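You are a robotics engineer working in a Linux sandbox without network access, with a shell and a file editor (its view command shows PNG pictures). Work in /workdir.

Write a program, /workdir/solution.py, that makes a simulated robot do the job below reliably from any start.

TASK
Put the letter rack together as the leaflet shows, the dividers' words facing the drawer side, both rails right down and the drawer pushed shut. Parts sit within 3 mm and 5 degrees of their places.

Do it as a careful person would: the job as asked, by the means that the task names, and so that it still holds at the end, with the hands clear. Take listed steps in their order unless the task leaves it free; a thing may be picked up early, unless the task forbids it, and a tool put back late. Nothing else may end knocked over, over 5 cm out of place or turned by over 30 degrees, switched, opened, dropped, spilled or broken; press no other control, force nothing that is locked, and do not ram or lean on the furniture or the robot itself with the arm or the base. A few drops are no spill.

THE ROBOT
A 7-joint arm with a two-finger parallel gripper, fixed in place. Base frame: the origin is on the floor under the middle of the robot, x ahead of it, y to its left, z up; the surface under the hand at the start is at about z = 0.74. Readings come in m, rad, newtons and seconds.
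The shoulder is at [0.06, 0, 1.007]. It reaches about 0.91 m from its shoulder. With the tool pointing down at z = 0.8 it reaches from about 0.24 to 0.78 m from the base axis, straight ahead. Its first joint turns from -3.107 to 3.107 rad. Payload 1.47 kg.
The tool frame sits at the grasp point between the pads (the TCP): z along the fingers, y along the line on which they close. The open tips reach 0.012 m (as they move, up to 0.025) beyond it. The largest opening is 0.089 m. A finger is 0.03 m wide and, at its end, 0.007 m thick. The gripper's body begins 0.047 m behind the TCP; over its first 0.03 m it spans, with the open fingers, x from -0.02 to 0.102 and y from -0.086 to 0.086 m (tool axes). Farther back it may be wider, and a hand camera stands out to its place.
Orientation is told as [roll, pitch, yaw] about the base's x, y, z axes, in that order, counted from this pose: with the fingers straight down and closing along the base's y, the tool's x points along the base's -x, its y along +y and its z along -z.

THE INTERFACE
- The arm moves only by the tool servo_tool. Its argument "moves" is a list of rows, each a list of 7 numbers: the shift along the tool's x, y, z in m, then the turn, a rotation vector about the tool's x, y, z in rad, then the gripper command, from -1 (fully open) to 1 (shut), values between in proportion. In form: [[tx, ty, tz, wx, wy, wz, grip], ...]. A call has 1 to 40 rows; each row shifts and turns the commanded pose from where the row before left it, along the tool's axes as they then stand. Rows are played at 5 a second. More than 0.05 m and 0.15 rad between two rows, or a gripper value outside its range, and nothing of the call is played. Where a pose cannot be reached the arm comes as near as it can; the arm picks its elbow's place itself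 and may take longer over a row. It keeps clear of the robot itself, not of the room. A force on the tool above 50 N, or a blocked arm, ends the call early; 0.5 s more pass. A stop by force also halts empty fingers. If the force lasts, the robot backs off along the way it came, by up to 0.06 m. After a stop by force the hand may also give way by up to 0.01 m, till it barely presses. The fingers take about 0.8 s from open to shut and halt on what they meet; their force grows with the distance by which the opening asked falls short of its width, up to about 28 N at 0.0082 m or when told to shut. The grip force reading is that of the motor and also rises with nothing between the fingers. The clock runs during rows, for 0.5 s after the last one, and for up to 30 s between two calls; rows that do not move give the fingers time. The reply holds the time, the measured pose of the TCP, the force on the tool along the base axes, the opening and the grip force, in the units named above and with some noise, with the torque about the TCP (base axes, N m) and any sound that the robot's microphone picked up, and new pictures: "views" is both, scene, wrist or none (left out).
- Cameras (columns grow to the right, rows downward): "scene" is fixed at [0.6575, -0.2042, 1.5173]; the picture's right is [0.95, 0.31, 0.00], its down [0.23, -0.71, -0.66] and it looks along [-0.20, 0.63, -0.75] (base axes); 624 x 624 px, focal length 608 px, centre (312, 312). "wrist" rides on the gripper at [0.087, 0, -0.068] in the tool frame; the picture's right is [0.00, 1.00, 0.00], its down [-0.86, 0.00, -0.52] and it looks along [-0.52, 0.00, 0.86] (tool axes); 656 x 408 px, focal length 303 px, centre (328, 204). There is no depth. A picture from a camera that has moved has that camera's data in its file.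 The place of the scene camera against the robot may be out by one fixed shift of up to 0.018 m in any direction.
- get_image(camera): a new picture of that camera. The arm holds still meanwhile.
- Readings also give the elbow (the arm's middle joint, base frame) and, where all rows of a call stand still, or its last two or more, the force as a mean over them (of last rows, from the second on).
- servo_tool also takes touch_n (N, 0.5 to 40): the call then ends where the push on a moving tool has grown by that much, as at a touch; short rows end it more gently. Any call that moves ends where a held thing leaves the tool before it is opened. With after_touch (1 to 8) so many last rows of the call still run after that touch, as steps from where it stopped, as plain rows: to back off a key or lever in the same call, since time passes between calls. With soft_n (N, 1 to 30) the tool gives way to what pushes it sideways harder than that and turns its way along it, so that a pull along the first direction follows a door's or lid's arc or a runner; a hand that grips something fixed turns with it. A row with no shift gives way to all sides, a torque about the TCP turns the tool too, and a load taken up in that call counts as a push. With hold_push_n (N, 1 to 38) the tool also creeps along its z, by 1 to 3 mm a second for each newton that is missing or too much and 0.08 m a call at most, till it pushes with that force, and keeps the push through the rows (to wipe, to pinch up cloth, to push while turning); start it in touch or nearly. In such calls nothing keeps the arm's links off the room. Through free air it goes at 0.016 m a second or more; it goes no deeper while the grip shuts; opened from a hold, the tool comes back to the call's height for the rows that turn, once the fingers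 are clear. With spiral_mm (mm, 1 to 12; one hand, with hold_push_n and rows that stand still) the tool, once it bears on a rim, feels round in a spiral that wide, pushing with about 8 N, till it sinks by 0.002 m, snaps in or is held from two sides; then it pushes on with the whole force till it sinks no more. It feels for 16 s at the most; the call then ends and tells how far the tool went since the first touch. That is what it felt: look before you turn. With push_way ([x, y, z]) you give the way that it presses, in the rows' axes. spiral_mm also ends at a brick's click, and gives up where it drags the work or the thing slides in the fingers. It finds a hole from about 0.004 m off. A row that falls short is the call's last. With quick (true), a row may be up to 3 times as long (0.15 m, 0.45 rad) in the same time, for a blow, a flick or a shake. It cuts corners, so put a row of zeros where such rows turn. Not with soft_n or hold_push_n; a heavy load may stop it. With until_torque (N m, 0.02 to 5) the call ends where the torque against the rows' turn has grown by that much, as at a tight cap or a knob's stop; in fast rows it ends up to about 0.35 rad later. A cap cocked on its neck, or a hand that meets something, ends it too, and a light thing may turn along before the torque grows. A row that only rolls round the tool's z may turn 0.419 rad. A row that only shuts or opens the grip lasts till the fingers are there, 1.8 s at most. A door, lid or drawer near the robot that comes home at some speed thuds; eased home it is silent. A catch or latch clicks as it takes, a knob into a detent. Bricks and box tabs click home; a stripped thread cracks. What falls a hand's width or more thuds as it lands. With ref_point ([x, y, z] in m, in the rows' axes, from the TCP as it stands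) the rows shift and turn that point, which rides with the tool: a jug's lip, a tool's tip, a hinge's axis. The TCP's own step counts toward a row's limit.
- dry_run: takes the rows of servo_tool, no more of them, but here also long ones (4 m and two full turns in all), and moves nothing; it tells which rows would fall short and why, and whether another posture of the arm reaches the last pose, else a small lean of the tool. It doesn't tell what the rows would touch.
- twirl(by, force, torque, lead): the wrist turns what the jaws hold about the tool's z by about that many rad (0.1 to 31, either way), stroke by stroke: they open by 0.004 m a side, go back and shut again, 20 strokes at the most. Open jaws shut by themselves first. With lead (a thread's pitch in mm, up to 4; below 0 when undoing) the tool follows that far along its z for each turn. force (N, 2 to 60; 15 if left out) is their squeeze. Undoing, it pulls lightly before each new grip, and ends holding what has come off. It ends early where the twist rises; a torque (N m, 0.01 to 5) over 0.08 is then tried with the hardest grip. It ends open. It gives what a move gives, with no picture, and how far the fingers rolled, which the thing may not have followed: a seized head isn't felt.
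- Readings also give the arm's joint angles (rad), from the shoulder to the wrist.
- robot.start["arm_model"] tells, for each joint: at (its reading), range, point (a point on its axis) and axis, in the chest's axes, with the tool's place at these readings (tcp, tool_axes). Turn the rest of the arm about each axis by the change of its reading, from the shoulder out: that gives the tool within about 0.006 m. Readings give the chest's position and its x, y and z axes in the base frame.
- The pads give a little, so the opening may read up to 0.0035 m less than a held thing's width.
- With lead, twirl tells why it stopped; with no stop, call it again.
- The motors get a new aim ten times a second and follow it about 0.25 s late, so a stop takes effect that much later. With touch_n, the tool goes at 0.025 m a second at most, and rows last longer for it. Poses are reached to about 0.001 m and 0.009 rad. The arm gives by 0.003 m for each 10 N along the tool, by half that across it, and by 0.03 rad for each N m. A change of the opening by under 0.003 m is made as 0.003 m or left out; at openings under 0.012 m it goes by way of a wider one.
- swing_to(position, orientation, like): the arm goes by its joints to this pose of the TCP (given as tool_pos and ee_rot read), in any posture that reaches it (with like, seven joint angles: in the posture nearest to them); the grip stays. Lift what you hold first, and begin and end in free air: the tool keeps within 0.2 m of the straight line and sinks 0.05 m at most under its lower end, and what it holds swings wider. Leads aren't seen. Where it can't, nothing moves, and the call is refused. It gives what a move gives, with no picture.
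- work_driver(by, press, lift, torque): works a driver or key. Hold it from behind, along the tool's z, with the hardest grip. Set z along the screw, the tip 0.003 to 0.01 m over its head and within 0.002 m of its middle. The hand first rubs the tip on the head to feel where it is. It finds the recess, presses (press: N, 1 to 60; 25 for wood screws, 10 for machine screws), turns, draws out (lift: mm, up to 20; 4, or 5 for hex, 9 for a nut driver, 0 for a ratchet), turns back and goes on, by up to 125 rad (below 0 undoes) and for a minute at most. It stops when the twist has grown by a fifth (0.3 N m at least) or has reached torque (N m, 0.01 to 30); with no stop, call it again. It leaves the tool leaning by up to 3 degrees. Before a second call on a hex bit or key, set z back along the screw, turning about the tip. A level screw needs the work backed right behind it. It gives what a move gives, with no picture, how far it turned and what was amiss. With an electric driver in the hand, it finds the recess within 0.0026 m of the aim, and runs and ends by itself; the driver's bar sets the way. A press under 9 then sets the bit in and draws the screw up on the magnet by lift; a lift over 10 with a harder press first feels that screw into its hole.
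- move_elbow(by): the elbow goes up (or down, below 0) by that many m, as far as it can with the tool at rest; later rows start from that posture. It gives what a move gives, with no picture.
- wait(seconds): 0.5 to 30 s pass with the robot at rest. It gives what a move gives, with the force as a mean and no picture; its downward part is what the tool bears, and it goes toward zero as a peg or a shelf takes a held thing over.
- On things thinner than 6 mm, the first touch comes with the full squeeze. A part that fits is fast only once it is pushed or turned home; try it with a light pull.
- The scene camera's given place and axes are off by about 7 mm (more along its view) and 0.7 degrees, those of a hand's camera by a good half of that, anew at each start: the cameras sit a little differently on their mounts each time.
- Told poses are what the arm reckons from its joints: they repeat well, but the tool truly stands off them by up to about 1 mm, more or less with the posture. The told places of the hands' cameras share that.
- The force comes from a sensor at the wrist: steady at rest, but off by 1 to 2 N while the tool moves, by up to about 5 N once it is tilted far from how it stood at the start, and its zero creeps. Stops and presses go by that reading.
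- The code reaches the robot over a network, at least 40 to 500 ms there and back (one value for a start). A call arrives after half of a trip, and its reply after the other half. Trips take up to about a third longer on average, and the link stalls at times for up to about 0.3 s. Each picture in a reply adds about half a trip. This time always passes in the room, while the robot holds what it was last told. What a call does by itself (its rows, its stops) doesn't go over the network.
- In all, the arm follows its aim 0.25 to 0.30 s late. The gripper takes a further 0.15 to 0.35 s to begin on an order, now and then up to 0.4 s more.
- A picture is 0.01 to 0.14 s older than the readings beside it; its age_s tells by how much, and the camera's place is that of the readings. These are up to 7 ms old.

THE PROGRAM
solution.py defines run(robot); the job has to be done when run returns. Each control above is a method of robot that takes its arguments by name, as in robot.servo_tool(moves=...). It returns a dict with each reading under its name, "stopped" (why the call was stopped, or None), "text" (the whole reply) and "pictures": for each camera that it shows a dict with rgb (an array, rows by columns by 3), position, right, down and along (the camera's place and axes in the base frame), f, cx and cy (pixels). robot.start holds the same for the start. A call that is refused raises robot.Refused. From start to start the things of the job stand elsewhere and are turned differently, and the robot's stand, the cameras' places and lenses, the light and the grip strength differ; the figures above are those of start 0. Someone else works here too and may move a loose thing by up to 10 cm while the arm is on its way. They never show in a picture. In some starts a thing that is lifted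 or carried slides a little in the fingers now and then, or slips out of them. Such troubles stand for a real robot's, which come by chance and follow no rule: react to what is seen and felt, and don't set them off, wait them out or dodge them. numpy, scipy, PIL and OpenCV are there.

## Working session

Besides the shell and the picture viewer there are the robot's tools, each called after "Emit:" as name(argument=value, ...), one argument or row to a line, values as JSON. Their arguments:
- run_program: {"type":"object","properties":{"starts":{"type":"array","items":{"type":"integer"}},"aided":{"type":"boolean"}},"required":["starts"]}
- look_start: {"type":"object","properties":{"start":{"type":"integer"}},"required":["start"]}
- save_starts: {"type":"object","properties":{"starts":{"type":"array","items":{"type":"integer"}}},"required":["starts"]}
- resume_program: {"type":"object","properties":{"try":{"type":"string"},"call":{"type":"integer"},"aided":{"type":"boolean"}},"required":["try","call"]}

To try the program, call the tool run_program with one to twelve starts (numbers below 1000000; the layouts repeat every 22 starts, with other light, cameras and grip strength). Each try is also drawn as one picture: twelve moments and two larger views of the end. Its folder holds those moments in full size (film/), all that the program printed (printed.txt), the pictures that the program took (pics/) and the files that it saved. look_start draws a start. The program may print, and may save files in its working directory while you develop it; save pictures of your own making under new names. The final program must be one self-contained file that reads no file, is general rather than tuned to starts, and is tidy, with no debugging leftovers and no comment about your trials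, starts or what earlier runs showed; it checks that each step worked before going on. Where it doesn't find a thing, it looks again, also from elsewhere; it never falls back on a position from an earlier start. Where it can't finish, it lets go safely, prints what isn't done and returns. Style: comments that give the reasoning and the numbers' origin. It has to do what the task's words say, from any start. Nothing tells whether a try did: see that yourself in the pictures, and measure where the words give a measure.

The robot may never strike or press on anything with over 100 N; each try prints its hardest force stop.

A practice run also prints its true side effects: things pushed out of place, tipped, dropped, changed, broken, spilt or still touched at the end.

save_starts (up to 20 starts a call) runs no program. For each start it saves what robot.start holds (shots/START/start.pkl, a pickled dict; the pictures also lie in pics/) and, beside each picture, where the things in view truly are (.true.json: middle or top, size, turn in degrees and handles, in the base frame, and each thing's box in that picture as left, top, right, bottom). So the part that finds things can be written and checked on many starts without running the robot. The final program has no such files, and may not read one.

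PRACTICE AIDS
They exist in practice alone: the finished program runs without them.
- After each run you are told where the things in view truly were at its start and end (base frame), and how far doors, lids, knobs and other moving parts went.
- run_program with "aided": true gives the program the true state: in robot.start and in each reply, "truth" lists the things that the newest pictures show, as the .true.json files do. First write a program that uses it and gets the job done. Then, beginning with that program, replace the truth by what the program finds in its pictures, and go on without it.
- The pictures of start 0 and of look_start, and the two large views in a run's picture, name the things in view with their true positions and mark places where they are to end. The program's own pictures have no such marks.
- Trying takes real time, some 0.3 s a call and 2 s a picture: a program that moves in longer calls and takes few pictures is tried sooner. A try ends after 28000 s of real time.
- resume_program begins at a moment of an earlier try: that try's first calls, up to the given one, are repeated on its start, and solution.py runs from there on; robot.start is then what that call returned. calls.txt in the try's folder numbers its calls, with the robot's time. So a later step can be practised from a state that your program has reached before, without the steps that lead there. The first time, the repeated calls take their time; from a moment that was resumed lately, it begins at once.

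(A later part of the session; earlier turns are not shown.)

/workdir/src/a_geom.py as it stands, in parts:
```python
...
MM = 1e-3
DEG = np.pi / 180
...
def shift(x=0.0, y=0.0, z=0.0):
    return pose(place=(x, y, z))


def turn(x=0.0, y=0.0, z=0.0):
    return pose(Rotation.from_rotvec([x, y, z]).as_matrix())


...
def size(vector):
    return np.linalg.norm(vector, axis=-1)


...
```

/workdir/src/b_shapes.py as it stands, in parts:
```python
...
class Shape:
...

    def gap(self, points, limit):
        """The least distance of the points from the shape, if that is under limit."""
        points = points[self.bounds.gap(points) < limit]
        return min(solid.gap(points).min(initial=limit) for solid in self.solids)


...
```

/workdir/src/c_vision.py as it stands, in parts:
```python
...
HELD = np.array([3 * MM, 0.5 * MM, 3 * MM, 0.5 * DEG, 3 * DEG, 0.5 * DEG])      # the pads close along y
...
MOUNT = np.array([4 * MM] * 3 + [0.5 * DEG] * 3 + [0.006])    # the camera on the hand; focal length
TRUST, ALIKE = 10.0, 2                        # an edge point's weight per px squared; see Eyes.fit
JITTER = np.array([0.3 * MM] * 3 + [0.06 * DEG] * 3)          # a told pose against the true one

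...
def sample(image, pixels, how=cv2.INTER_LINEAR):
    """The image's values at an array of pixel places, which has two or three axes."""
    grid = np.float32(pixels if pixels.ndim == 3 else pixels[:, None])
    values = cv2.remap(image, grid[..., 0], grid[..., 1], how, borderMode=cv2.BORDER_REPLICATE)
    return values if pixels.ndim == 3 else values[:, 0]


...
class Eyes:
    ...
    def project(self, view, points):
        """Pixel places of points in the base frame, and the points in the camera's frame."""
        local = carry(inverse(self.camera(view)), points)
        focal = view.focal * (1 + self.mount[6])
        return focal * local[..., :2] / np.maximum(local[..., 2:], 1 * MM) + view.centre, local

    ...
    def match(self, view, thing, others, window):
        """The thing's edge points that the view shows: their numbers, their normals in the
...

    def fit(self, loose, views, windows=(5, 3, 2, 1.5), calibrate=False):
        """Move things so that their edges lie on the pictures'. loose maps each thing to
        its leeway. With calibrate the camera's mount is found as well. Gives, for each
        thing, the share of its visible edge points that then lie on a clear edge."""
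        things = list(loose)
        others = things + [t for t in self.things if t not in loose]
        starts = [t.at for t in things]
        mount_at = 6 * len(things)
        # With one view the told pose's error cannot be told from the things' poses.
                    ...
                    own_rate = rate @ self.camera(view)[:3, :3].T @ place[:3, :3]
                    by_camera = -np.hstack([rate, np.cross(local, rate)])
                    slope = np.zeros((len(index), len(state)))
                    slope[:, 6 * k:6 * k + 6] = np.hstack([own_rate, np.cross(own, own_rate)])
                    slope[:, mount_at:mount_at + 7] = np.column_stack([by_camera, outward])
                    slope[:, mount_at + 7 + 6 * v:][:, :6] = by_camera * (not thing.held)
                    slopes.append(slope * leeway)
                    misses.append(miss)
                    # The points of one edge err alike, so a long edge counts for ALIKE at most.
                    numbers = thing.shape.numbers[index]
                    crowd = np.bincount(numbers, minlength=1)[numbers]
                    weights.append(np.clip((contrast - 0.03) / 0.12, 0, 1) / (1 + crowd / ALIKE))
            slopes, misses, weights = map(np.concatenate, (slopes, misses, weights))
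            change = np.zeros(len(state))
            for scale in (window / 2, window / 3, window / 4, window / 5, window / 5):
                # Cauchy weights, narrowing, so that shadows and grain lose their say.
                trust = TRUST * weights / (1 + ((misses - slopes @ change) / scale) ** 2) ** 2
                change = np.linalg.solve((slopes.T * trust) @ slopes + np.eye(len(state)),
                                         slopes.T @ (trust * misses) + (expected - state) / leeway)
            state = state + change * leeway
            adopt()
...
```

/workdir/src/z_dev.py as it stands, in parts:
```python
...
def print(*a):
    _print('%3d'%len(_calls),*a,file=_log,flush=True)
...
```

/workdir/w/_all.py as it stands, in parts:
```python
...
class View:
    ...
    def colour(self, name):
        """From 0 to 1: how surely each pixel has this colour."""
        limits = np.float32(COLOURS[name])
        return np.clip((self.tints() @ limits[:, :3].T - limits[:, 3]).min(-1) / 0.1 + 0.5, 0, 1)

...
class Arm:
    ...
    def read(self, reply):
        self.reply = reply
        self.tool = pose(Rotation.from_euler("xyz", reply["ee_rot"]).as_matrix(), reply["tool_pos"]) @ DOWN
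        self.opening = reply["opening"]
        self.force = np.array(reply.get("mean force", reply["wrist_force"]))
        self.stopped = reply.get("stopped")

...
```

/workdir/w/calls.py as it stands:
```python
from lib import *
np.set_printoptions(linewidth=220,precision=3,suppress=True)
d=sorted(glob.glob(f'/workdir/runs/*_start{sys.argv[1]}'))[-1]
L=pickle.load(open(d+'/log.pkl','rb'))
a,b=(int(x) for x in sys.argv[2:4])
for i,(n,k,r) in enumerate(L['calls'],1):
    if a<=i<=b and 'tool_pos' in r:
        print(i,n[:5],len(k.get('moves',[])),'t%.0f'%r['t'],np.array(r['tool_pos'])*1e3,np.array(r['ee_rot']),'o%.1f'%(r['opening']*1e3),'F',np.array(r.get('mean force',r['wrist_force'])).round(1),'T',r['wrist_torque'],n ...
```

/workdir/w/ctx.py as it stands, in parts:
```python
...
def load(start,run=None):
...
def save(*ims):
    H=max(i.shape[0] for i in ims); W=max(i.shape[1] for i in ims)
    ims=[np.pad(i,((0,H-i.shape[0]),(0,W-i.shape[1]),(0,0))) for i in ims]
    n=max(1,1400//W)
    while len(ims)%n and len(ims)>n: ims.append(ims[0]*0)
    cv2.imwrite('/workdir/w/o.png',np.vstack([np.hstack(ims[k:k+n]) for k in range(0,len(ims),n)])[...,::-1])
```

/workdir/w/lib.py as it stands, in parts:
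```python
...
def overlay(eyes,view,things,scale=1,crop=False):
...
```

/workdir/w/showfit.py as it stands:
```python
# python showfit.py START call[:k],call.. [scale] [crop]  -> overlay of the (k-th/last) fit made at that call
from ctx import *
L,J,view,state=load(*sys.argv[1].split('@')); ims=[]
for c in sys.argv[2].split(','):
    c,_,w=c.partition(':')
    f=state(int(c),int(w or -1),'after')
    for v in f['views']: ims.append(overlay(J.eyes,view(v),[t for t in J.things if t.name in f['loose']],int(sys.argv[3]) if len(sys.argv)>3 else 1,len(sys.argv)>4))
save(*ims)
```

```bash
cd /workdir && for s in 34 26 27; do echo == $s; grep -v ' spot \| trim \| words \| took \| room 5' runs/012_start$s/dev.txt | cut -c1-170; done
```

```text
== 34
  0 STEP find_all t 0.0
 12   calibrate 0.95 [-3.3 -2.6 -3.9 -3.6 -2.3 -2.2 -0.7] table 0.7389
 12 STEP bring_base t 38.8
 12   pull [-159. -193.    0.] cost 121
 18   pulled 0.0 None [7.7 6.9 7.2] [3.004 3.791 0.846]
 21   against the guess [  4.445 -17.063   0.256   0.029  -0.001   9.331]
 21 STEP bring_base t 87.8
 21   pull [ -39. -206.    0.] cost 6
 26   pulled 0.0 stopped in row 24: the force on the tool passed its limit at 50 N (the readings are from after the stop); the commanded pose is now the measured one [2.9
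 29   against the guess [-62.821 -57.845   0.007   0.013  -0.026 -10.503]
 29 STEP bring_base t 109.2
 29   pull [-28. -75.   0.] cost 2
 34   pulled 0.0 None [ 2.6  8.1 11.2] [4.664 6.111 0.653]
 37   against the guess [-8.762 -2.181 -0.028  0.027  0.026  2.384]
 37 STEP put_divider blue divider t 130.1
 42   inspect blue divider 0.79 [-0.037 -0.314 -0.303 -0.179  0.078 -0.112]
 47   sight [0.87 0.98] part [-0.144  0.3   -0.362 -0.033  0.131 -0.071] base [-0.207  0.325  0.212 -0.004  0.037  0.093]
 49   sight [0.85 0.96] part [-0.342  0.075 -2.057  0.061  0.624  0.038] base [-0.001  0.063  0.133 -0.003  0.064 -0.012]
 56   in [-0.122  0.26  -1.272  0.03   0.122  0.018] None [-0.87 -0.77  3.99]
 59   CHECK blue divider [0.78 0.97] [ 0.53  -0.396  0.58  -0.054 -0.503 -0.202]
 59 STEP put_divider green divider t 194.7
 64   inspect yellow divider 0.91 [-0.29  -0.115 -0.728 -0.124  0.239 -0.042]
 67   tray shifted [-17.507 -42.986   0.   ] None [1.1 2.9 0.5] [0.15, -0.08, 0.1] 0.006
 71     divider tray [-1.866 -4.282 -0.007]
 71     green divider [-0.746  3.905 -0.111]
 71     yellow divider [-0.453  0.838  0.002]
 71     red divider [-3.72   6.603  0.023]
 72   room 4.0 [0.002 0.    1.059] [0.002 0.    1.059] [ 0.    -0.002 -0.1  ]
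 76   inspect green divider 0.81 [ 0.028  0.135 -0.162  0.076  0.034 -0.049]
 81   sight [0.92 0.91] part [-0.147  0.237 -0.335 -0.073  0.147 -0.127] base [-0.127  0.468  0.15  -0.     0.039  0.023]
 83   sight [0.88 0.87] part [-0.67  -0.108 -2.502 -0.002  0.961 -0.096] base [ 0.03   0.122  0.193 -0.016 -0.006 -0.017]
 90   in [-0.013  0.316 -1.802 -0.022  0.394 -0.081] None [0.56 0.17 2.07]
 93   CHECK green divider [0.81 0.95] [-0.793  0.773  0.61   0.282  0.011  0.041]
 93 STEP put_divider yellow divider t 286.2
 98   inspect yellow divider 0.90 [0.01  1.235 0.479 0.282 0.    0.248]
101   tray shifted [17.507 42.986 -0.   ] None [-1.1 -2.7  1.4] [-0.17, 0.13, -0.05] 0.006
105     divider tray [ 0.443 -4.747 -0.003]
105     yellow divider [-1.809 -1.235 -0.157]
105     red divider [ 3.575 -8.459  0.085]
106   room 4.0 [0.005 0.003 0.914] [0.005 0.003 0.914] [ 0.    -0.003 -0.168]
110   inspect yellow divider 0.90 [0.359 0.61  0.664 0.202 0.009 0.355]
115   sight [0.84 0.9 ] part [-0.775  0.046 -1.298 -0.104  0.916 -0.269] base [-0.59   0.082  0.039  0.006  0.021 -0.095]
117   sight [0.83 0.9 ] part [ 0.055  0.006 -0.018 -0.02  -0.025  0.023] base [ 0.025  0.02   0.17  -0.003  0.023  0.122]
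120   in [-0.255  0.176 -0.829  0.086  0.318  0.086] None [-1.65 -1.23  5.34]
123   CHECK yellow divider [0.95 0.85] [-0.133 -0.232  0.629 -0.117 -0.097  0.312]
123 STEP put_divider red divider t 372.0
124   room 4.0 [0.002 0.004 0.97 ] [0.002 0.004 0.97 ] [-0.001 -0.005 -0.235]
128   inspect red divider 0.78 [ 0.151 -0.227  0.157  0.19   0.098 -0.046]
133   sight [0.78 0.86] part [-0.033 -0.226  0.043 -0.301 -0.023 -0.389] base [ 0.034  0.026  0.424  0.024 -0.054  0.047]
135   sight [0.71 0.82] part [-0.372 -0.217 -0.168  0.177  0.311 -0.231] base [-0.292  0.007 -0.028 -0.011  0.045  0.014]
142     left 3.4 push 2.6 slide [0. 0. 0.] [-0.16 -0.04  2.62]
143     left 3.4 push 2.8 slide (0, 2, 0) [-0.49  1.21  2.84]
144     left 3.4 push -0.1 slide (0, -2, 0) [ 0.02  0.17 -0.06]
145     left 2.4 push -0.0 slide (0, -2, 0) [ 0.08  0.13 -0.03]
146     left 1.4 push -0.0 slide (0, -2, 0) [ 0.08  0.09 -0.04]
147     left 0.4 push -0.1 slide (0, -2, 0) [ 0.02  0.13 -0.06]
148     left 0.0 push -0.0 slide (0, -2, 0) [ 0.05  0.2  -0.02]
149   in [ 0.092 -0.553  0.098 -0.221  0.105 -0.192] None [-3.31 -0.43  7.08]
152   CHECK red divider [0.89 0.73] [-0.068 -0.151 -0.019 -0.101 -0.266  0.351]
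152 STEP put_rail first rail t 447.3
152   room 3.0 [-0.019 -0.004  0.085] [-0.019 -0.004  0.085] [-0.001 -0.004  1.385]
157   inspect first rail 0.81 [-0.232  0.749  0.471  1.267  0.209 -0.239]
162   sight [0.71 0.81] part [ 1.698 -0.151 -1.718  0.546 -2.386  0.02 ] base [ 0.058 -1.3    0.19  -0.032 -0.076  0.147]
164   sight [0.71 0.72] part [-0.981 -0.036  0.258 -0.071  0.758 -0.024] base [ 0.381  0.002  0.324 -0.022 -0.054  0.102]
170   in [-0.503 -0.071  0.472 -0.308  0.221  0.071] None [ 0.14 -0.05  0.57]
174   pressed -0.4822834482889107 None [-0.56  0.55  5.57]
176   CHECK first rail [0.75 0.68] [ 0.016 -1.394  0.216 -0.305 -0.065  0.256]
176 STEP put_rail second rail t 508.7
176   room 3.0 [-0.015 -0.003  0.153] [-0.015 -0.003  0.153] [ 0.001 -0.003  1.314]
181   inspect second rail 0.78 [-0.61   0.556  0.139  1.257  0.275  0.003]
186   sight [0.62 0.47] part [ 1.954  0.156 -0.32   0.273 -2.655 -0.36 ] base [-0.556  0.528 -0.012  0.036 -0.046 -0.162]
188   sight [0.55 0.56] part [ 0.36  -0.428 -0.718 -0.4   -0.626 -0.109] base [ 0.458 -0.049 -0.181  0.055 -0.07   0.037]
190   in [ 0.751 -0.17  -0.086  0.045  0.13   0.124] None [ 0.02 -0.05  0.08]
194   pressed 0.10947701980742863 stopped in row 16: the force on the tool changed by as much as was asked; the commanded pose now lies on the row's line, as far along as
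196   CHECK second rail [0.62 0.52] [ 0.538  0.778 -0.026 -0.007  0.305 -0.325]
196 STEP put_drawer drawer t 582.7
196   room 3.9 [ 0.1   -0.334  0.289] [ 0.1   -0.334  0.289] [-0.314  0.154 -2.025]
201   inspect drawer 0.89 [-0.423  0.017  0.387  0.021  0.013  0.295]
207   sight [0.75 0.91] part [ 0.401 -0.053  0.298  0.651  0.148 -0.071] base [ 0.165  0.453  0.216 -0.017  0.005  0.162]
209   sight [0.7  0.88] part [ 0.001 -0.331 -0.409 -0.591  0.04   0.175] base [ 0.471 -0.065  0.061 -0.014  0.    -0.087]
215   table touch [-0.041  0.419 -0.568  0.07   0.196 -0.137] stopped in row 15: the force on the tool changed by as much as was asked; the commanded pose now lies on the
218     left 4.1 push 2.0 slide [0. 0. 0.] [-1.    1.78  2.1 ]
219     left 4.1 push 1.0 slide (0, 0, 1.5) [ 0.19  1.23 -0.69]
220     left 3.1 push 0.6 slide (0, 0, 1.5) [-0.37  0.48 -0.29]
221     left 2.1 push -0.0 slide (0, 0, 1.5) [ 0.03 -0.01 -0.22]
222     left 1.1 push -0.1 slide (0, 0, 1.5) [ 0.23  0.03 -0.27]
223     left 0.1 push 0.1 slide (0, 0, 1.5) [ 0.62  0.45 -0.27]
224     left 0.0 push -0.1 slide (0, 0, 1.5) [ 0.9   0.39 -0.16]
224   entered [-0.127  0.05   0.631  0.07   0.196 -0.08 ] [ 0.9   0.39 -0.16]
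225   in [-0.983 -8.426  1.029  0.07   0.088 -0.119] stopped in row 13: the force on the tool changed by as much as was asked; the commanded pose now lies on the row's li
230   shut [-0.811 -0.401  1.941 -0.006  0.008 -0.185] stopped in row 33: the force on the tool changed by as much as was asked; the commanded pose now lies on the row's 
232   CHECK drawer [0.62 0.81] [-0.001  0.762 -0.599 -0.139 -0.025 -0.208]
232 STEP put_cup pen cup t 689.7
237   inspect pen cup 0.89 [-0.794 -0.295  1.585 -0.071  0.057 -1.992]
241 TROUBLE the hand was stopped on its way (stopped in row 6: the held thing left the tool; the commanded pose is now the measured one)
242 STEP find_all t 722.5
248 TROUBLE the base is not to be seen
250 STEP find_all t 769.5
256 TROUBLE the base is not to be seen
256 Not done: the base is not to be seen
256 real 675 cpu 43 sim 784
== 26
  0 STEP find_all t 0.0
 12   calibrate 0.95 [-1.3  0.7  1.5 -2.8 -7.8  0.1  1.9] table 0.7385
 12 STEP put_divider blue divider t 32.8
 17   inspect blue divider 0.78 [ 0.229 -0.273 -0.387  0.09  -0.105  0.078]
 22   sight [0.79 0.94] part [-1.098  0.086 -2.398 -0.241  0.905 -0.193] base [-0.677 -0.13   0.451 -0.001  0.037  0.036]
 24   sight [0.73 0.89] part [-0.333 -0.013  0.218  0.003  0.071 -0.009] base [ 0.032 -0.144  0.643 -0.011  0.014 -0.09 ]
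 30   in [ 0.257 -0.223 -2.281 -0.118  0.3   -0.093] None [ 0.15 -0.52  0.47]
 33   CHECK blue divider [0.71 0.95] [-0.047 -0.041 -0.711 -0.253 -0.134 -0.126]
 33 STEP put_divider green divider t 104.6
 38   inspect yellow divider 0.88 [-0.509 -0.413 -0.338 -0.256  0.118 -0.211]
 41   tray shifted [ -8.129 -15.672   0.   ] None [1.  2.  0.8] [0.13, -0.13, 0.04] 0.0061
 45     divider tray [-0.959 -3.001  0.056]
 45     green divider [1.377 3.596 0.257]
 45     yellow divider [-4.604  5.687 -0.039]
 45     red divider [1.303 3.411 0.403]
 46   room 4.0 [-0.     0.001 -1.903] [-0.     0.001 -1.903] [ 0.002 -0.    -1.62 ]
 50   inspect green divider 0.83 [ 1.129 -0.858 -0.085  0.236  0.144 -0.128]
 55   sight [0.83 0.8 ] part [-0.198 -0.061 -3.3    0.117  0.326 -0.364] base [ 2.022 -0.609 -0.164  0.003 -0.063 -0.091]
 57   sight [0.8  0.78] part [-0.009 -0.095 -0.05  -0.068 -0.006 -0.018] base [-0.288 -0.106  0.062 -0.002 -0.032  0.056]
 61   in [ 1.383  0.845  1.666  0.341 -0.338 -0.071] None [-0.54 -0.35  6.48]
 64   CHECK green divider [0.79 0.83] [ 0.208 -0.403  0.612 -0.023  0.2    0.252]
 64 STEP put_divider yellow divider t 181.8
 65   room 4.0 [0.005 0.01  1.116] [0.005 0.01  1.116] [0.    0.    1.522]
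 69   inspect yellow divider 0.87 [ 7.016  0.825 -0.107  0.593 -0.109  0.633]
 74   sight [0.87 0.9 ] part [-1.036  0.305 -1.885 -0.183  1.089 -0.08 ] base [-1.676  0.561  0.014 -0.02   0.022  0.04 ]
 76   sight [0.84 0.81] part [-0.184  0.166 -0.226  0.063  0.183  0.133] base [-0.204  0.232  0.363 -0.008  0.004 -0.105]
 79   in [ 0.763  0.472  7.42  -0.027  0.04   0.175] stopped in row 21: the force on the tool changed by as much as was asked; the commanded pose now lies on the row's li
 79 TROUBLE the yellow divider does not go down
 80 STEP find_all t 227.5
 86 STEP put_divider yellow divider t 269.7
 88   sight [0.56 0.93] part [ 0.517 -0.177 -7.125 -0.017  1.688 -0.132] base [-0.018 -0.685  0.264 -0.002 -0.006 -0.058]
 90   sight [0.63 0.9 ] part [ 3.769  0.17  -2.025  0.024 -3.522  0.113] base [ 0.035  0.198  0.304  0.012 -0.024  0.035]
 95   in [-0.262 -0.087  4.168  0.184 -0.298  0.074] stopped in row 24: the force on the tool changed by as much as was asked; the commanded pose now lies on the row's li
 95 TROUBLE the yellow divider does not go down
 96 STEP find_all t 319.8
102 STEP put_divider yellow divider t 361.9
104   sight [0.66 0.95] part [ 1.563  0.059 -0.563  0.01  -1.197  0.037] base [-0.421 -0.576  0.169  0.015 -0.03  -0.06 ]
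106   sight [0.73 0.94] part [ 2.723  0.086  0.93   0.053 -1.633  0.019] base [-0.18  -0.118  0.086 -0.007  0.006 -0.016]
109   in [ 1.239  0.853  4.945  0.245 -0.234 -0.098] stopped in row 23: the force on the tool changed by as much as was asked; the commanded pose now lies on the row's li
109 TROUBLE the yellow divider does not go down
109 Not done: the yellow divider does not go down
109 real 418 cpu 59 sim 406
== 27
  0 STEP find_all t 0.0
 12   calibrate 0.96 [ 1.1 -1.3  0.1 -3.4 -1.9  8.9 -1.5] table 0.7391
 12 TROUBLE the pen cup is not to be seen
 14 STEP find_all t 65.1
 20 TROUBLE the pen cup is not to be seen
 22 STEP find_all t 108.8
 28 TROUBLE the first rail is not to be seen
 28 Not done: the first rail is not to be seen
 28 real 142 cpu 66 sim 122
```

```bash
cd /workdir && grep ' spot ' runs/012_start27/dev.txt | head -40 | cut -c1-100; cd w; python calls.py 34 23 28 j | cut -c1-230; python showfit.py 26 74,76,88,90,104,106 1
```

```text
  6   spot base: [0.73 0.42] 0.94
 12   spot blue divider: [0.54 0.06 0.05] 0.84
 12   spot green divider: [0.63 0.   0.02] 0.82
 12   spot yellow divider: [0.57 0.09 0.04] 0.79
 12   spot red divider: [0.49 0.08 0.02] 0.80
 12   spot first rail: [0.54 0.03 0.19] 0.88
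 12   spot second rail: [0.03 0.19 0.23] 0.43
 12   spot second rail: [0.04 0.2  0.24] 0.43
 12   spot second rail: [0.03 0.21 0.37] 0.68
 12   spot drawer: [0.46 0.08 0.03] 0.88
 12   spot pen cup: [0.13 0.15 0.04] 0.38
 12   spot pen cup: [0.14 0.08 0.06] 0.33
 12   spot pen cup: [0.11 0.04 0.14] 0.35
 12   spot pen cup: [0.12 0.11 0.12] 0.30
 20   spot base: [0.73 0.39] 0.97
 20   spot blue divider: [0.52 0.05 0.08] 0.85
 20   spot green divider: [0.63 0.02 0.01] 0.81
 20   spot yellow divider: [0.56 0.08 0.03] 0.79
 20   spot red divider: [0.49 0.07 0.05] 0.81
 20   spot first rail: [0.21 0.02 0.24] 0.44
 20   spot first rail: [0.02 0.21 0.22] 0.42
 20   spot first rail: [0.2  0.05 0.37] 0.67
 20   spot second rail: [0.21 0.02 0.24 0.44] 0.85
 20   spot drawer: [0.48 0.08 0.11] 0.87
 20   spot pen cup: [0.11 0.04 0.14] 0.37
 20   spot pen cup: [0.12 0.05 0.1 ] 0.28
 20   spot pen cup: [0.1  0.15 0.15] 0.36
 20   spot pen cup: [0.1  0.09 0.09] 0.25
 28   spot base: [0.73 0.4 ] 0.97
 28   spot blue divider: [0.53 0.06 0.09] 0.85
 28   spot green divider: [0.64 0.03 0.01] 0.81
 28   spot yellow divider: [0.55 0.08 0.05] 0.77
 28   spot red divider: [0.48 0.08 0.05] 0.81
 28   spot first rail: [0.03 0.19 0.25] 0.45
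 28   spot first rail: [0.03 0.21 0.24] 0.45
 28   spot first rail: [0.18 0.04 0.23] 0.41
 28   spot first rail: [0.03 0.18 0.08] 0.31
23 servo 10 t93 [343.5 358.9 820.6] [-0.008 -0.003 -0.67 ] o0.0 F [-0.2 -0.1  0. ] T [0.0, -0.03, 0.0] [ 0.14  0.27  0.78  2.26 -0.29  0.72 -1.35] 
24 servo 2 t94 [343.5 358.7 820.8] [-0.009 -0.004 -0.672] o0.0 F [-0.1  0.  -0.1] T [-0.02, -0.01, 0.0] [ 0.13  0.27  0.78  2.26 -0.29  0.72 -1.36] 
25 servo 12 t98 [346.4 359.8 799.6] [-0.003  0.004 -0.67 ] o0.0 F [-0.3 -0.4  0.9] T [-0.02, -0.02, -0.01] [ 0.16  0.33  0.74  2.26 -0.35  0.67 -1.32] stopped in row 12: the force on the tool changed b
26 servo 37 t103 [326.7 237.  799.9] [ 0.016  0.    -0.669] o3.6 F [2.9 3.7 0. ] T [0.19, 0.01, -0.03] [-0.06 -0.07  0.8   2.66  0.11  0.52 -1.83] stopped in row 24: the force on the tool passed it
27 servo 3 t105 [325.4 237.1 834.5] [ 0.012  0.002 -0.668] o0.0 F [ 0.   0.1 -0.1] T [-0.01, 0.0, 0.0] [-0.01 -0.21  0.76  2.64  0.24  0.66 -1.92] 
28 servo 10 t108 [353.  243.6 985.4] [-0.002 -0.002 -0.99 ] o0.0 F [0.2 0.3 0.1] T [-0.04, 0.02, 0.0] [-0.06 -0.4   0.66  2.29  0.26  1.18 -1.68] 
```

View /workdir/w/o.png

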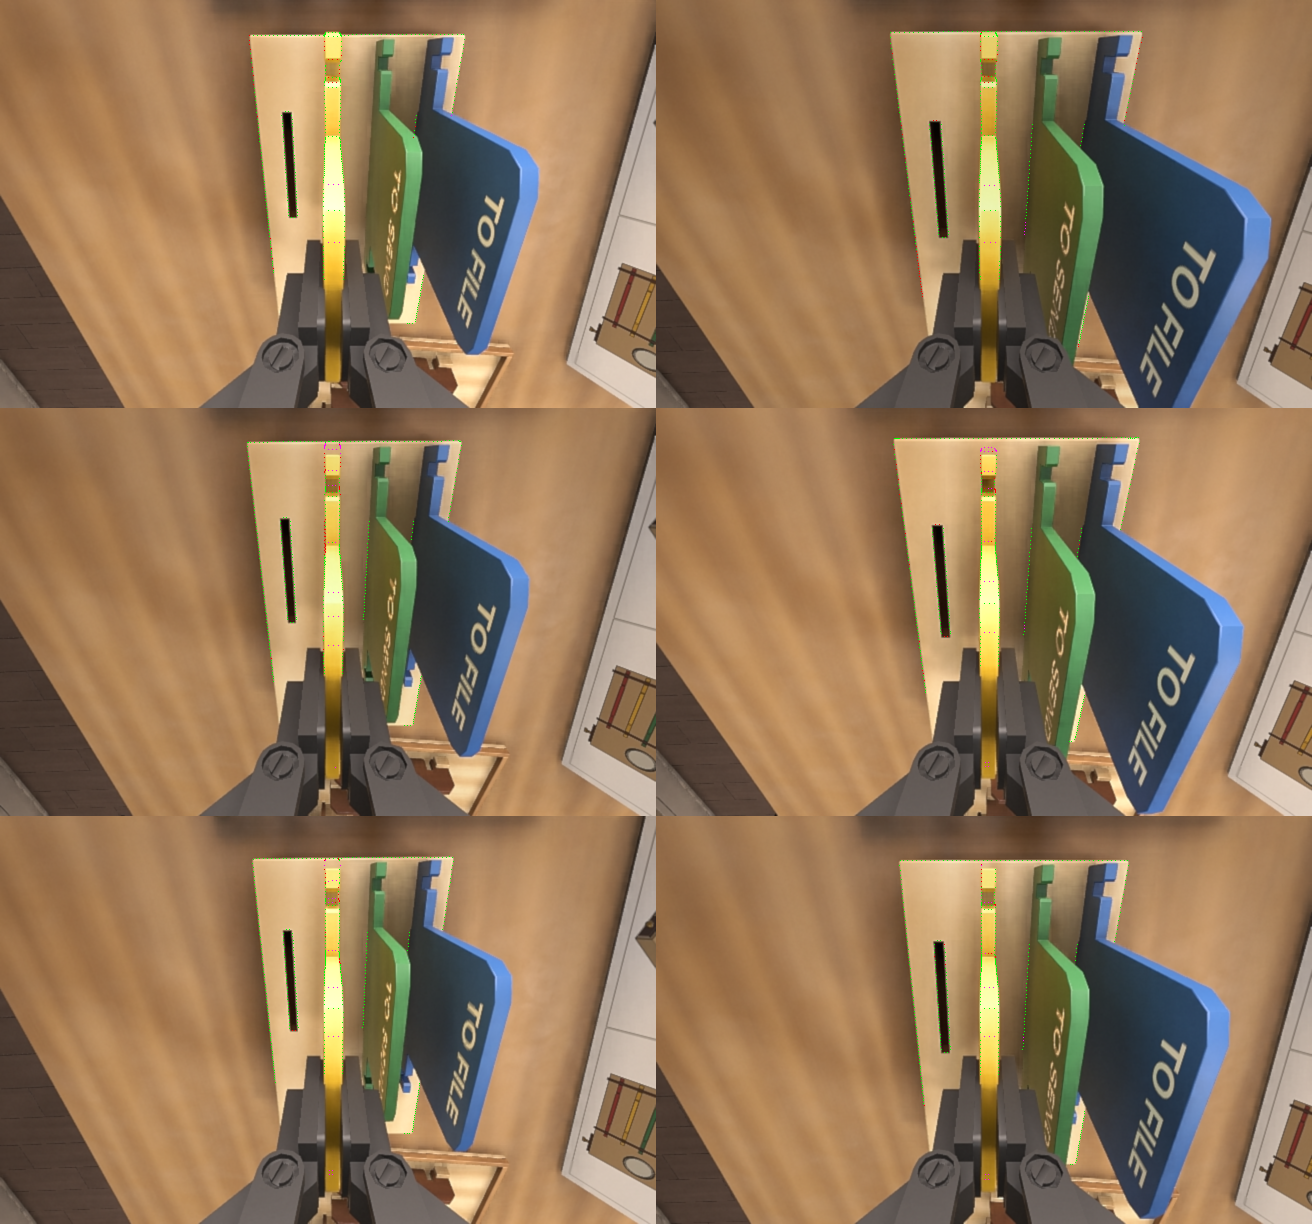

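```bash
cd /workdir/w && python - <<'EOF'
import pickle,numpy as np,glob
for d in sorted(glob.glob('/workdir/runs/0*/log.pkl')):
    if d.split('/')[3][:3] not in('009','012'): continue
    L=pickle.load(open(d,'rb'))
    if not isinstance(L,dict): continue
    for i,(n,k,r) in enumerate(L['calls'],1):
        if 'limit' in (r.get('stopped') or ''):
            p=L['calls'][i-2][2]
            print(d,i,len(k['moves']),np.round(k['moves'][len(k['moves'])//2],4),'\n from',p['tool_pos'],p['joint angles'],p['elbow'],'\n to',r['tool_pos'],r['joint angles'],r['elbow'],r['opening'],r.get('heard'),r['stopped'][:30])
EOF
cat > t11.py <<'EOF'
from ctx import *
L,J,view,state=load(27,'012'); state(12,-1,'after')
save(*[overlay(J.eyes,view(c),[t for t in J.rails+[J.drawer] if t.at is not None]) for c in (2,4,6)],*[np.uint8(255*np.dstack([view(c).colour('brown'),view(c).colour('white'),view(c).colour('pale')])) for c in (6,)])
EOF
python t11.py
```

```text
/workdir/runs/009_start29/log.pkl 37 14 [ 1.90e-03 -5.50e-03  0.00e+00  0.00e+00 -1.00e-04 -6.37e-02  1.00e+00] 
 from [0.4862, 0.2006, 0.7957] [0.703, 0.288, -0.264, 2.236, 0.127, 0.628, 1.772] [0.1691, 0.075, 1.2741] 
 to [0.4796, 0.1794, 0.7948] [0.644, 0.251, -0.237, 2.29, 0.099, 0.609, 1.45] [0.165, 0.0638, 1.278] 0.068 None stopped in row 14: the force o
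/workdir/runs/012_start34/log.pkl 26 37 [-0.0028 -0.0053  0.     -0.      0.      0.      1.    ] 
 from [0.3464, 0.3598, 0.7996] [0.161, 0.33, 0.737, 2.262, -0.353, 0.667, -1.318] [0.1839, 0.0562, 1.2718] 
 to [0.3267, 0.237, 0.7999] [-0.058, -0.073, 0.798, 2.665, 0.113, 0.515, -1.831] [0.0769, 0.0369, 1.3019] 0.0036 None stopped in row 24: the force o
```

View /workdir/w/o.png

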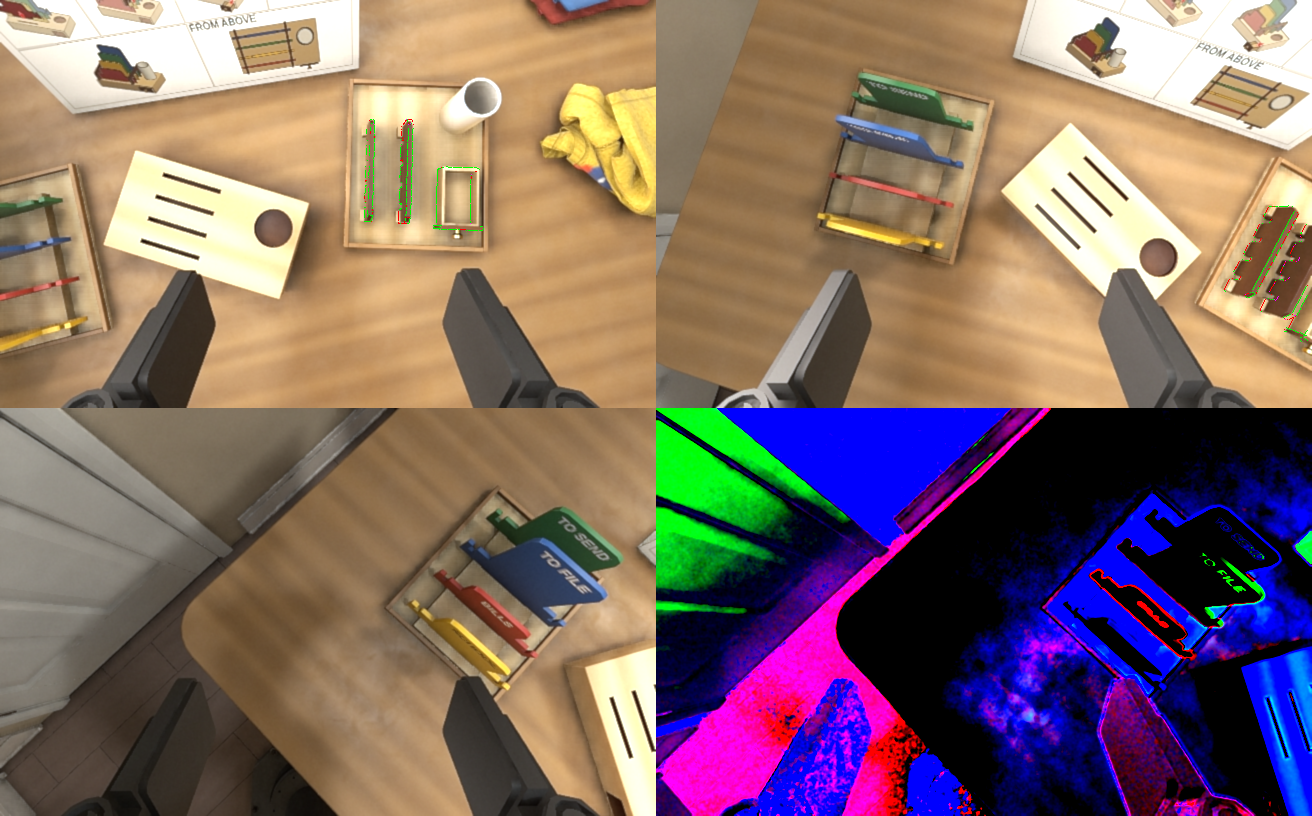

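```bash
cd /workdir/w && cat > t11.py <<'EOF'
from ctx import *
L,J,view,state=load(34,'012'); ims=[]
for c in (164,188,209,232):
    f=state(c,-1,'after'); ims.append(overlay(J.eyes,view(c),[t for t in J.things if t.name in f['loose']]))
for c in (244,246): ims.append(overlay(J.eyes,view(c),[]))
save(*ims)
EOF
python t11.py; python calls.py 34 224 230 | cut -c1-150;  python calls.py 34 238 241 | cut -c1-220
```

```text
224 servo 3 t665 [250.1 297.6 783.9] [0.    0.351 2.044] o49.9 F [ 0.7  0.5 -0.6] T [0.02, -0.03, 0.05]  
225 servo 15 t668 [260.8 278.9 784.3] [0.002 0.351 2.044] o49.9 F [-0.2  0.  -0.7] T [0.02, -0.02, 0.0]  stopped in row 13: the force on the tool chan
226 servo 1 t670 [260.8 279.  784.3] [0.002 0.351 2.044] o58.0 F [-0.1 -0.  -0.4] T [0.01, 0.0, 0.0]  
227 servo 5 t672 [260.4 278.8 829.6] [0.002 0.351 2.044] o58.0 F [0. 0. 0.] T [0.01, 0.01, -0.01]  
228 servo 1 t673 [260.5 278.8 829.7] [0.    0.351 2.042] o28.1 F [-0.1  0.1 -0.3] T [0.01, 0.0, 0.0]  
229 servo 21 t678 [239.2 320.8 786.2] [0.    0.    2.044] o28.1 F [ 0.2  0.2 -0.2] T [0.0, 0.05, 0.0]  
230 servo 33 t686 [266.2 267.3 786.3] [0.    0.    2.044] o28.1 F [ 0.   0.1 -0.1] T [-0.01, 0.03, -0.01]  stopped in row 33: the force on the tool ch
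238 servo 15 t709 [788.7 230.6 813.7] [ 0.002  0.259 -2.869] o70.3 F [ 0.   0.1 -0.1] T [0.01, 0.02, 0.0]  
239 servo 1 t712 [788.6 230.9 813.9] [ 0.002  0.259 -2.868] o47.3 F [-0.1  0.1 -0. ] T [-0.01, 0.02, 0.0]  
240 servo 5 t714 [789.  231.2 832. ] [ 0.002  0.259 -2.868] o47.3 F [-0.1  0.1 -1.1] T [0.01, -0.01, 0.0]  
241 servo 30 t719 [712.4 207.6 867.6] [ 0.002  0.264 -2.859] o31.9 F [0.1 0.  0. ] T [0.02, 0.04, -0.01]  stopped in row 6: the held thing left the tool; th
```

View /workdir/w/o.png

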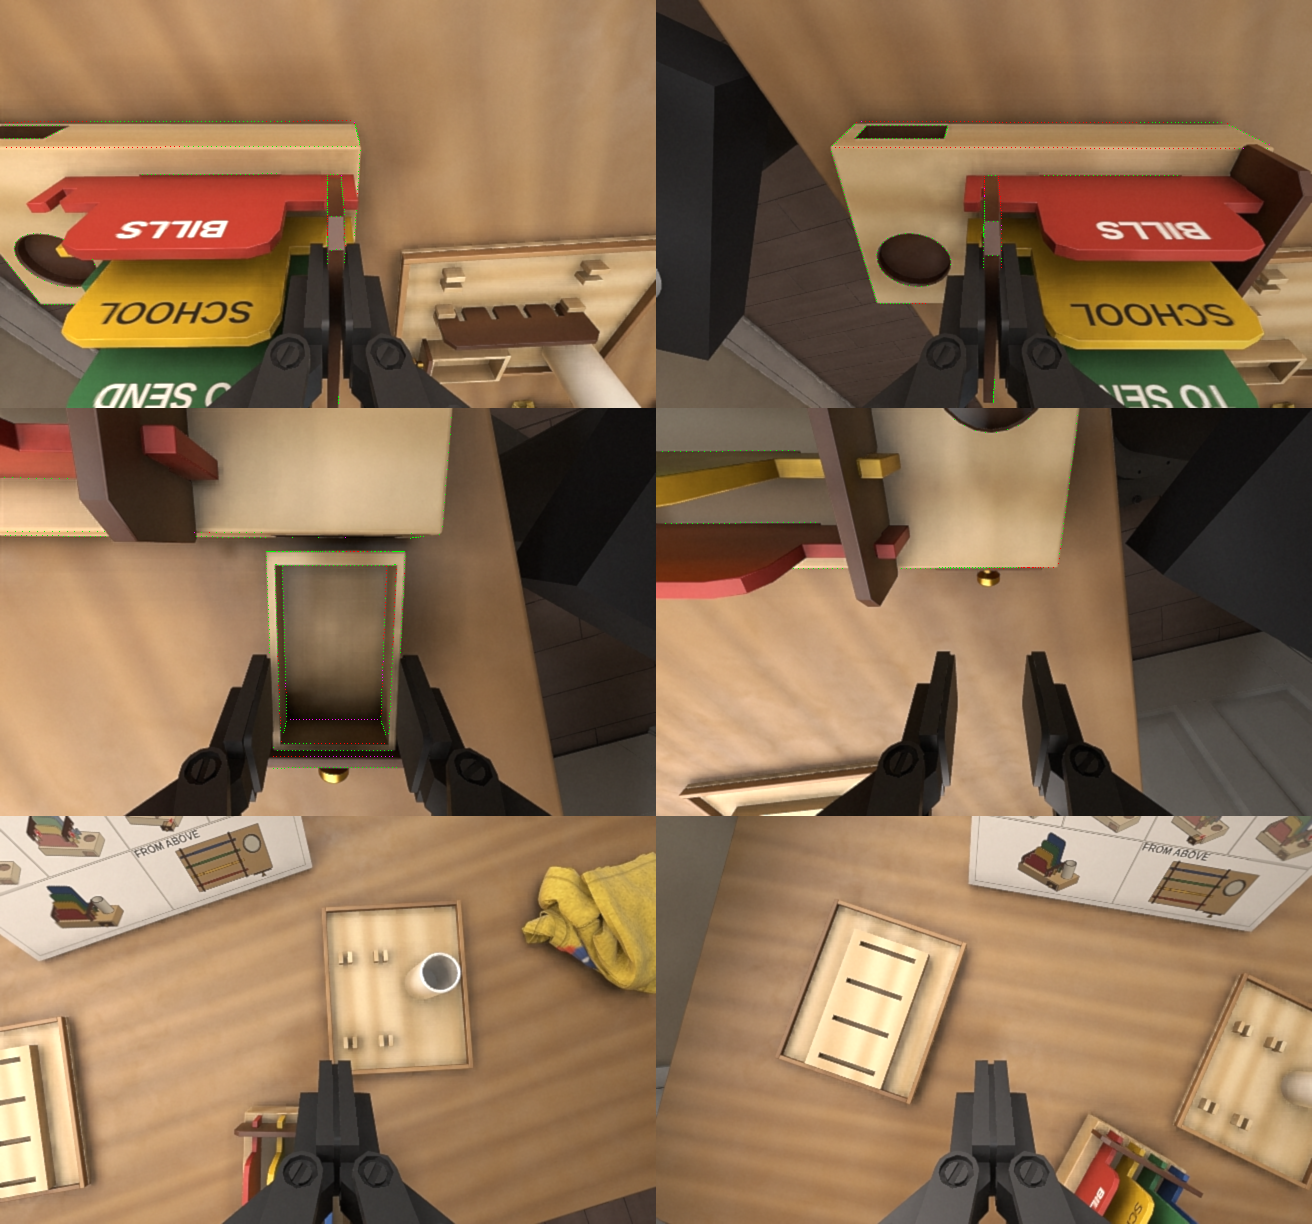

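```bash
cd /workdir && python - <<'EOF'
p='src/c_vision.py'; s=open(p).read()
s=s.replace("""                    # The points of one edge err alike, so a long edge counts for ALIKE at most.
                    numbers = thing.shape.numbers[index]
                    crowd = np.bincount(numbers, minlength=1)[numbers]
                    weights.append(np.clip((contrast - 0.03) / 0.12, 0, 1) / (1 + crowd / ALIKE))
""","""                    weights.append(np.clip((contrast - 0.03) / 0.12, 0, 1) * thing.shape.say(index))
""")
s=s.replace("TRUST, ALIKE = 10.0, 2                        # an edge point's weight per px squared; see Eyes.fit\n","TRUST = 10.0                                  # per px squared: an edge is found to 0.2 or 0.3 px\n")
s=s.replace("""    def fit(self, loose""",'''    def scan(self, view, thing, places):
        """For each of many poses near a thing's own, how well its edges would lie on the picture's."""
        index, normals, _, _ = self.match(view, thing, self.things, 1.5)
        points = thing.shape.points[index]
        logs = np.log(cv2.GaussianBlur(view.rgb, (0, 0), 0.8) + 0.2)
        gx, gy = (cv2.Sobel(logs, -1, *order) / 8 for order in ((1, 0), (0, 1)))
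        scores = []
        for some in np.array_split(places, len(places) // 1000 + 1):
            pixels = self.project(view, points @ some[:, :3, :3].transpose(0, 2, 1) + some[:, None, :3, 3])[0]
            slope = size(sample(gx, pixels) * normals[:, :1] + sample(gy, pixels) * normals[:, 1:])
            scores.append(slope / (slope + 0.04) @ thing.shape.say(index))
        return np.concatenate(scores)

    def fit(self, loose''')
open(p,'w').write(s)
p='src/b_shapes.py'; s=open(p).read()
s=s.replace('''    def gap(self, points, limit):
        """The least distance''','''    def say(self, index):
        """Weights for some edge points. Those of one edge err alike, so together they count as two at most."""
        numbers = self.numbers[index]
        return 2 / (2 + np.bincount(numbers, minlength=1)[numbers])

    def gap(self, points, limit):
        """The least distance''')
open(p,'w').write(s)
EOF
grep -n ALIKE src/*.py; cd w; cat > t12.py <<'EOF'
from ctx import *
G=np.stack(np.meshgrid(np.arange(-7,7.1,.5),np.arange(-5,20.1,1),np.arange(-8,8.1,.75)+.5),-1).reshape(-1,3)
S=np.array([shift(x*MM,0,z*MM)@turn(y=p*DEG) for x,z,p in G])
for s in sys.argv[1:]:
    L,J,view,state=load(*s.split('@')); refs={}
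    for f in L['fits']:
        held=[n for n,(a,h) in f['before'].items() if h]
        if not held or held[0] not in f['loose']: continue
        ref=refs.setdefault(held[0],f['before'][held[0]][0])
        state(f['call']); part=[t for t in J.things if t.held][0]; v=view(f['call']); part.at=ref
        lee=(HELD[[1,0,2,4,3,5]] if part is J.drawer else HELD).copy(); lee[lee==3*MM]=.1*MM; lee[lee==3*DEG]=.1*DEG
        J.eyes.fit({part:lee},[v])
        t=time.time(); sc=J.eyes.scan(v,part,v.tool@S@part.at); t=time.time()-t
        near=(np.abs(G)<=[1,1.5,1]).all(1); k=sc.argmax(); kn=np.flatnonzero(near)[sc[near].argmax()]
        cost=sc-0.02*size(G/[1,2,1]); k2=cost.argmax()
        print(s,f['call'],part.name,'near',G[kn],'%.2f'%sc[kn],'best',G[k],'+%.2f'%(sc[k]-sc[kn]),G[k2],'%.1fs'%t)
EOF
python t12.py 26@012 34@012
```

```text
26@012 22 blue divider near [ 0.5 -1.   0. ] 35.50 best [ 0.5 -1.   0. ] +0.00 [ 0.5 -1.   0. ] 0.4s
26@012 24 blue divider near [ 0.5 -1.   0. ] 34.49 best [ 0.5 -1.   0. ] +0.00 [ 0.5 -1.   0. ] 0.4s
26@012 55 green divider near [0.5  1.   0.75] 32.82 best [-1.   7.   1.5] +1.57 [-1.   7.   1.5] 0.4s
26@012 57 green divider near [0.5  1.   0.75] 31.85 best [-1.   7.   1.5] +1.56 [-1.   7.   1.5] 0.3s
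26@012 74 yellow divider near [ 1. -1.  0.] 33.93 best [-1.   3.   1.5] +0.18 [-1.   3.   1.5] 0.3s
26@012 76 yellow divider near [ 0.5  -1.    0.75] 34.35 best [ 0.5  -1.    0.75] +0.00 [ 0.5  -1.    0.75] 0.3s
26@012 88 yellow divider near [ 0.   -1.    0.75] 28.71 best [ 0.    7.   -3.75] +4.10 [ 0.    7.   -3.75] 0.3s
26@012 90 yellow divider near [-1.   -1.   -0.75] 28.66 best [ 0.    7.   -3.75] +4.83 [ 0.    7.   -3.75] 0.3s
26@012 104 yellow divider near [-1.    0.   -0.75] 28.85 best [ 1.    5.   -6.75] +3.02 [ 1.    5.   -6.75] 0.3s
26@012 106 yellow divider near [-1.    0.   -0.75] 27.62 best [ 0.  7. -6.] +4.83 [ 0.  7. -6.] 0.3s
34@012 47 blue divider near [0. 0. 0.] 38.18 best [-1.5   3.    0.75] +0.12 [-1.5   3.    0.75] 0.5s
34@012 49 blue divider near [0. 0. 0.] 37.79 best [0. 0. 0.] +0.00 [0. 0. 0.] 0.4s
34@012 81 green divider near [0. 0. 0.] 40.95 best [0. 0. 0.] +0.00 [0. 0. 0.] 0.4s
34@012 83 green divider near [0. 0. 0.] 38.91 best [0. 0. 0.] +0.00 [0. 0. 0.] 0.4s
34@012 115 yellow divider near [0. 0. 0.] 38.06 best [0. 0. 0.] +0.00 [0. 0. 0.] 0.4s
34@012 117 yellow divider near [0. 0. 0.] 38.63 best [0. 0. 0.] +0.00 [0. 0. 0.] 0.4s
34@012 133 red divider near [ 0.5  -1.   -0.75] 40.29 best [ 0.5  -1.   -0.75] +0.00 [ 0.5  -1.   -0.75] 0.4s
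34@012 135 red divider near [ 0.5  -1.   -0.75] 38.41 best [ 0.5  -1.   -0.75] +0.00 [ 0.5  -1.   -0.75] 0.3s
34@012 162 first rail near [ 0.   -1.   -0.75] 16.79 best [ 1.5 -3.  -1.5] +0.02 [ 0.   -1.   -0.75] 0.2s
34@012 164 first rail near [-1.    1.    0.75] 17.72 best [-1.   1.   1.5] +0.03 [-1.   1.   1.5] 0.1s
34@012 186 second rail near [-0.5  -1.    0.75] 16.10 best [ 0.   -2.    2.25] +0.51 [ 0.   -2.    2.25] 0.2s
34@012 188 second rail near [-0.5  -1.    0.75] 16.31 best [-1.5  0.   3. ] +0.46 [-1.5  0.   3. ] 0.1s
34@012 207 drawer near [ 0.    0.   -0.75] 28.85 best [ 0.    0.   -0.75] +0.00 [ 0.    0.   -0.75] 0.8s
34@012 209 drawer near [ 0.    0.   -0.75] 29.16 best [ 0.    0.   -0.75] +0.00 [ 0.    0.   -0.75] 0.9s
```

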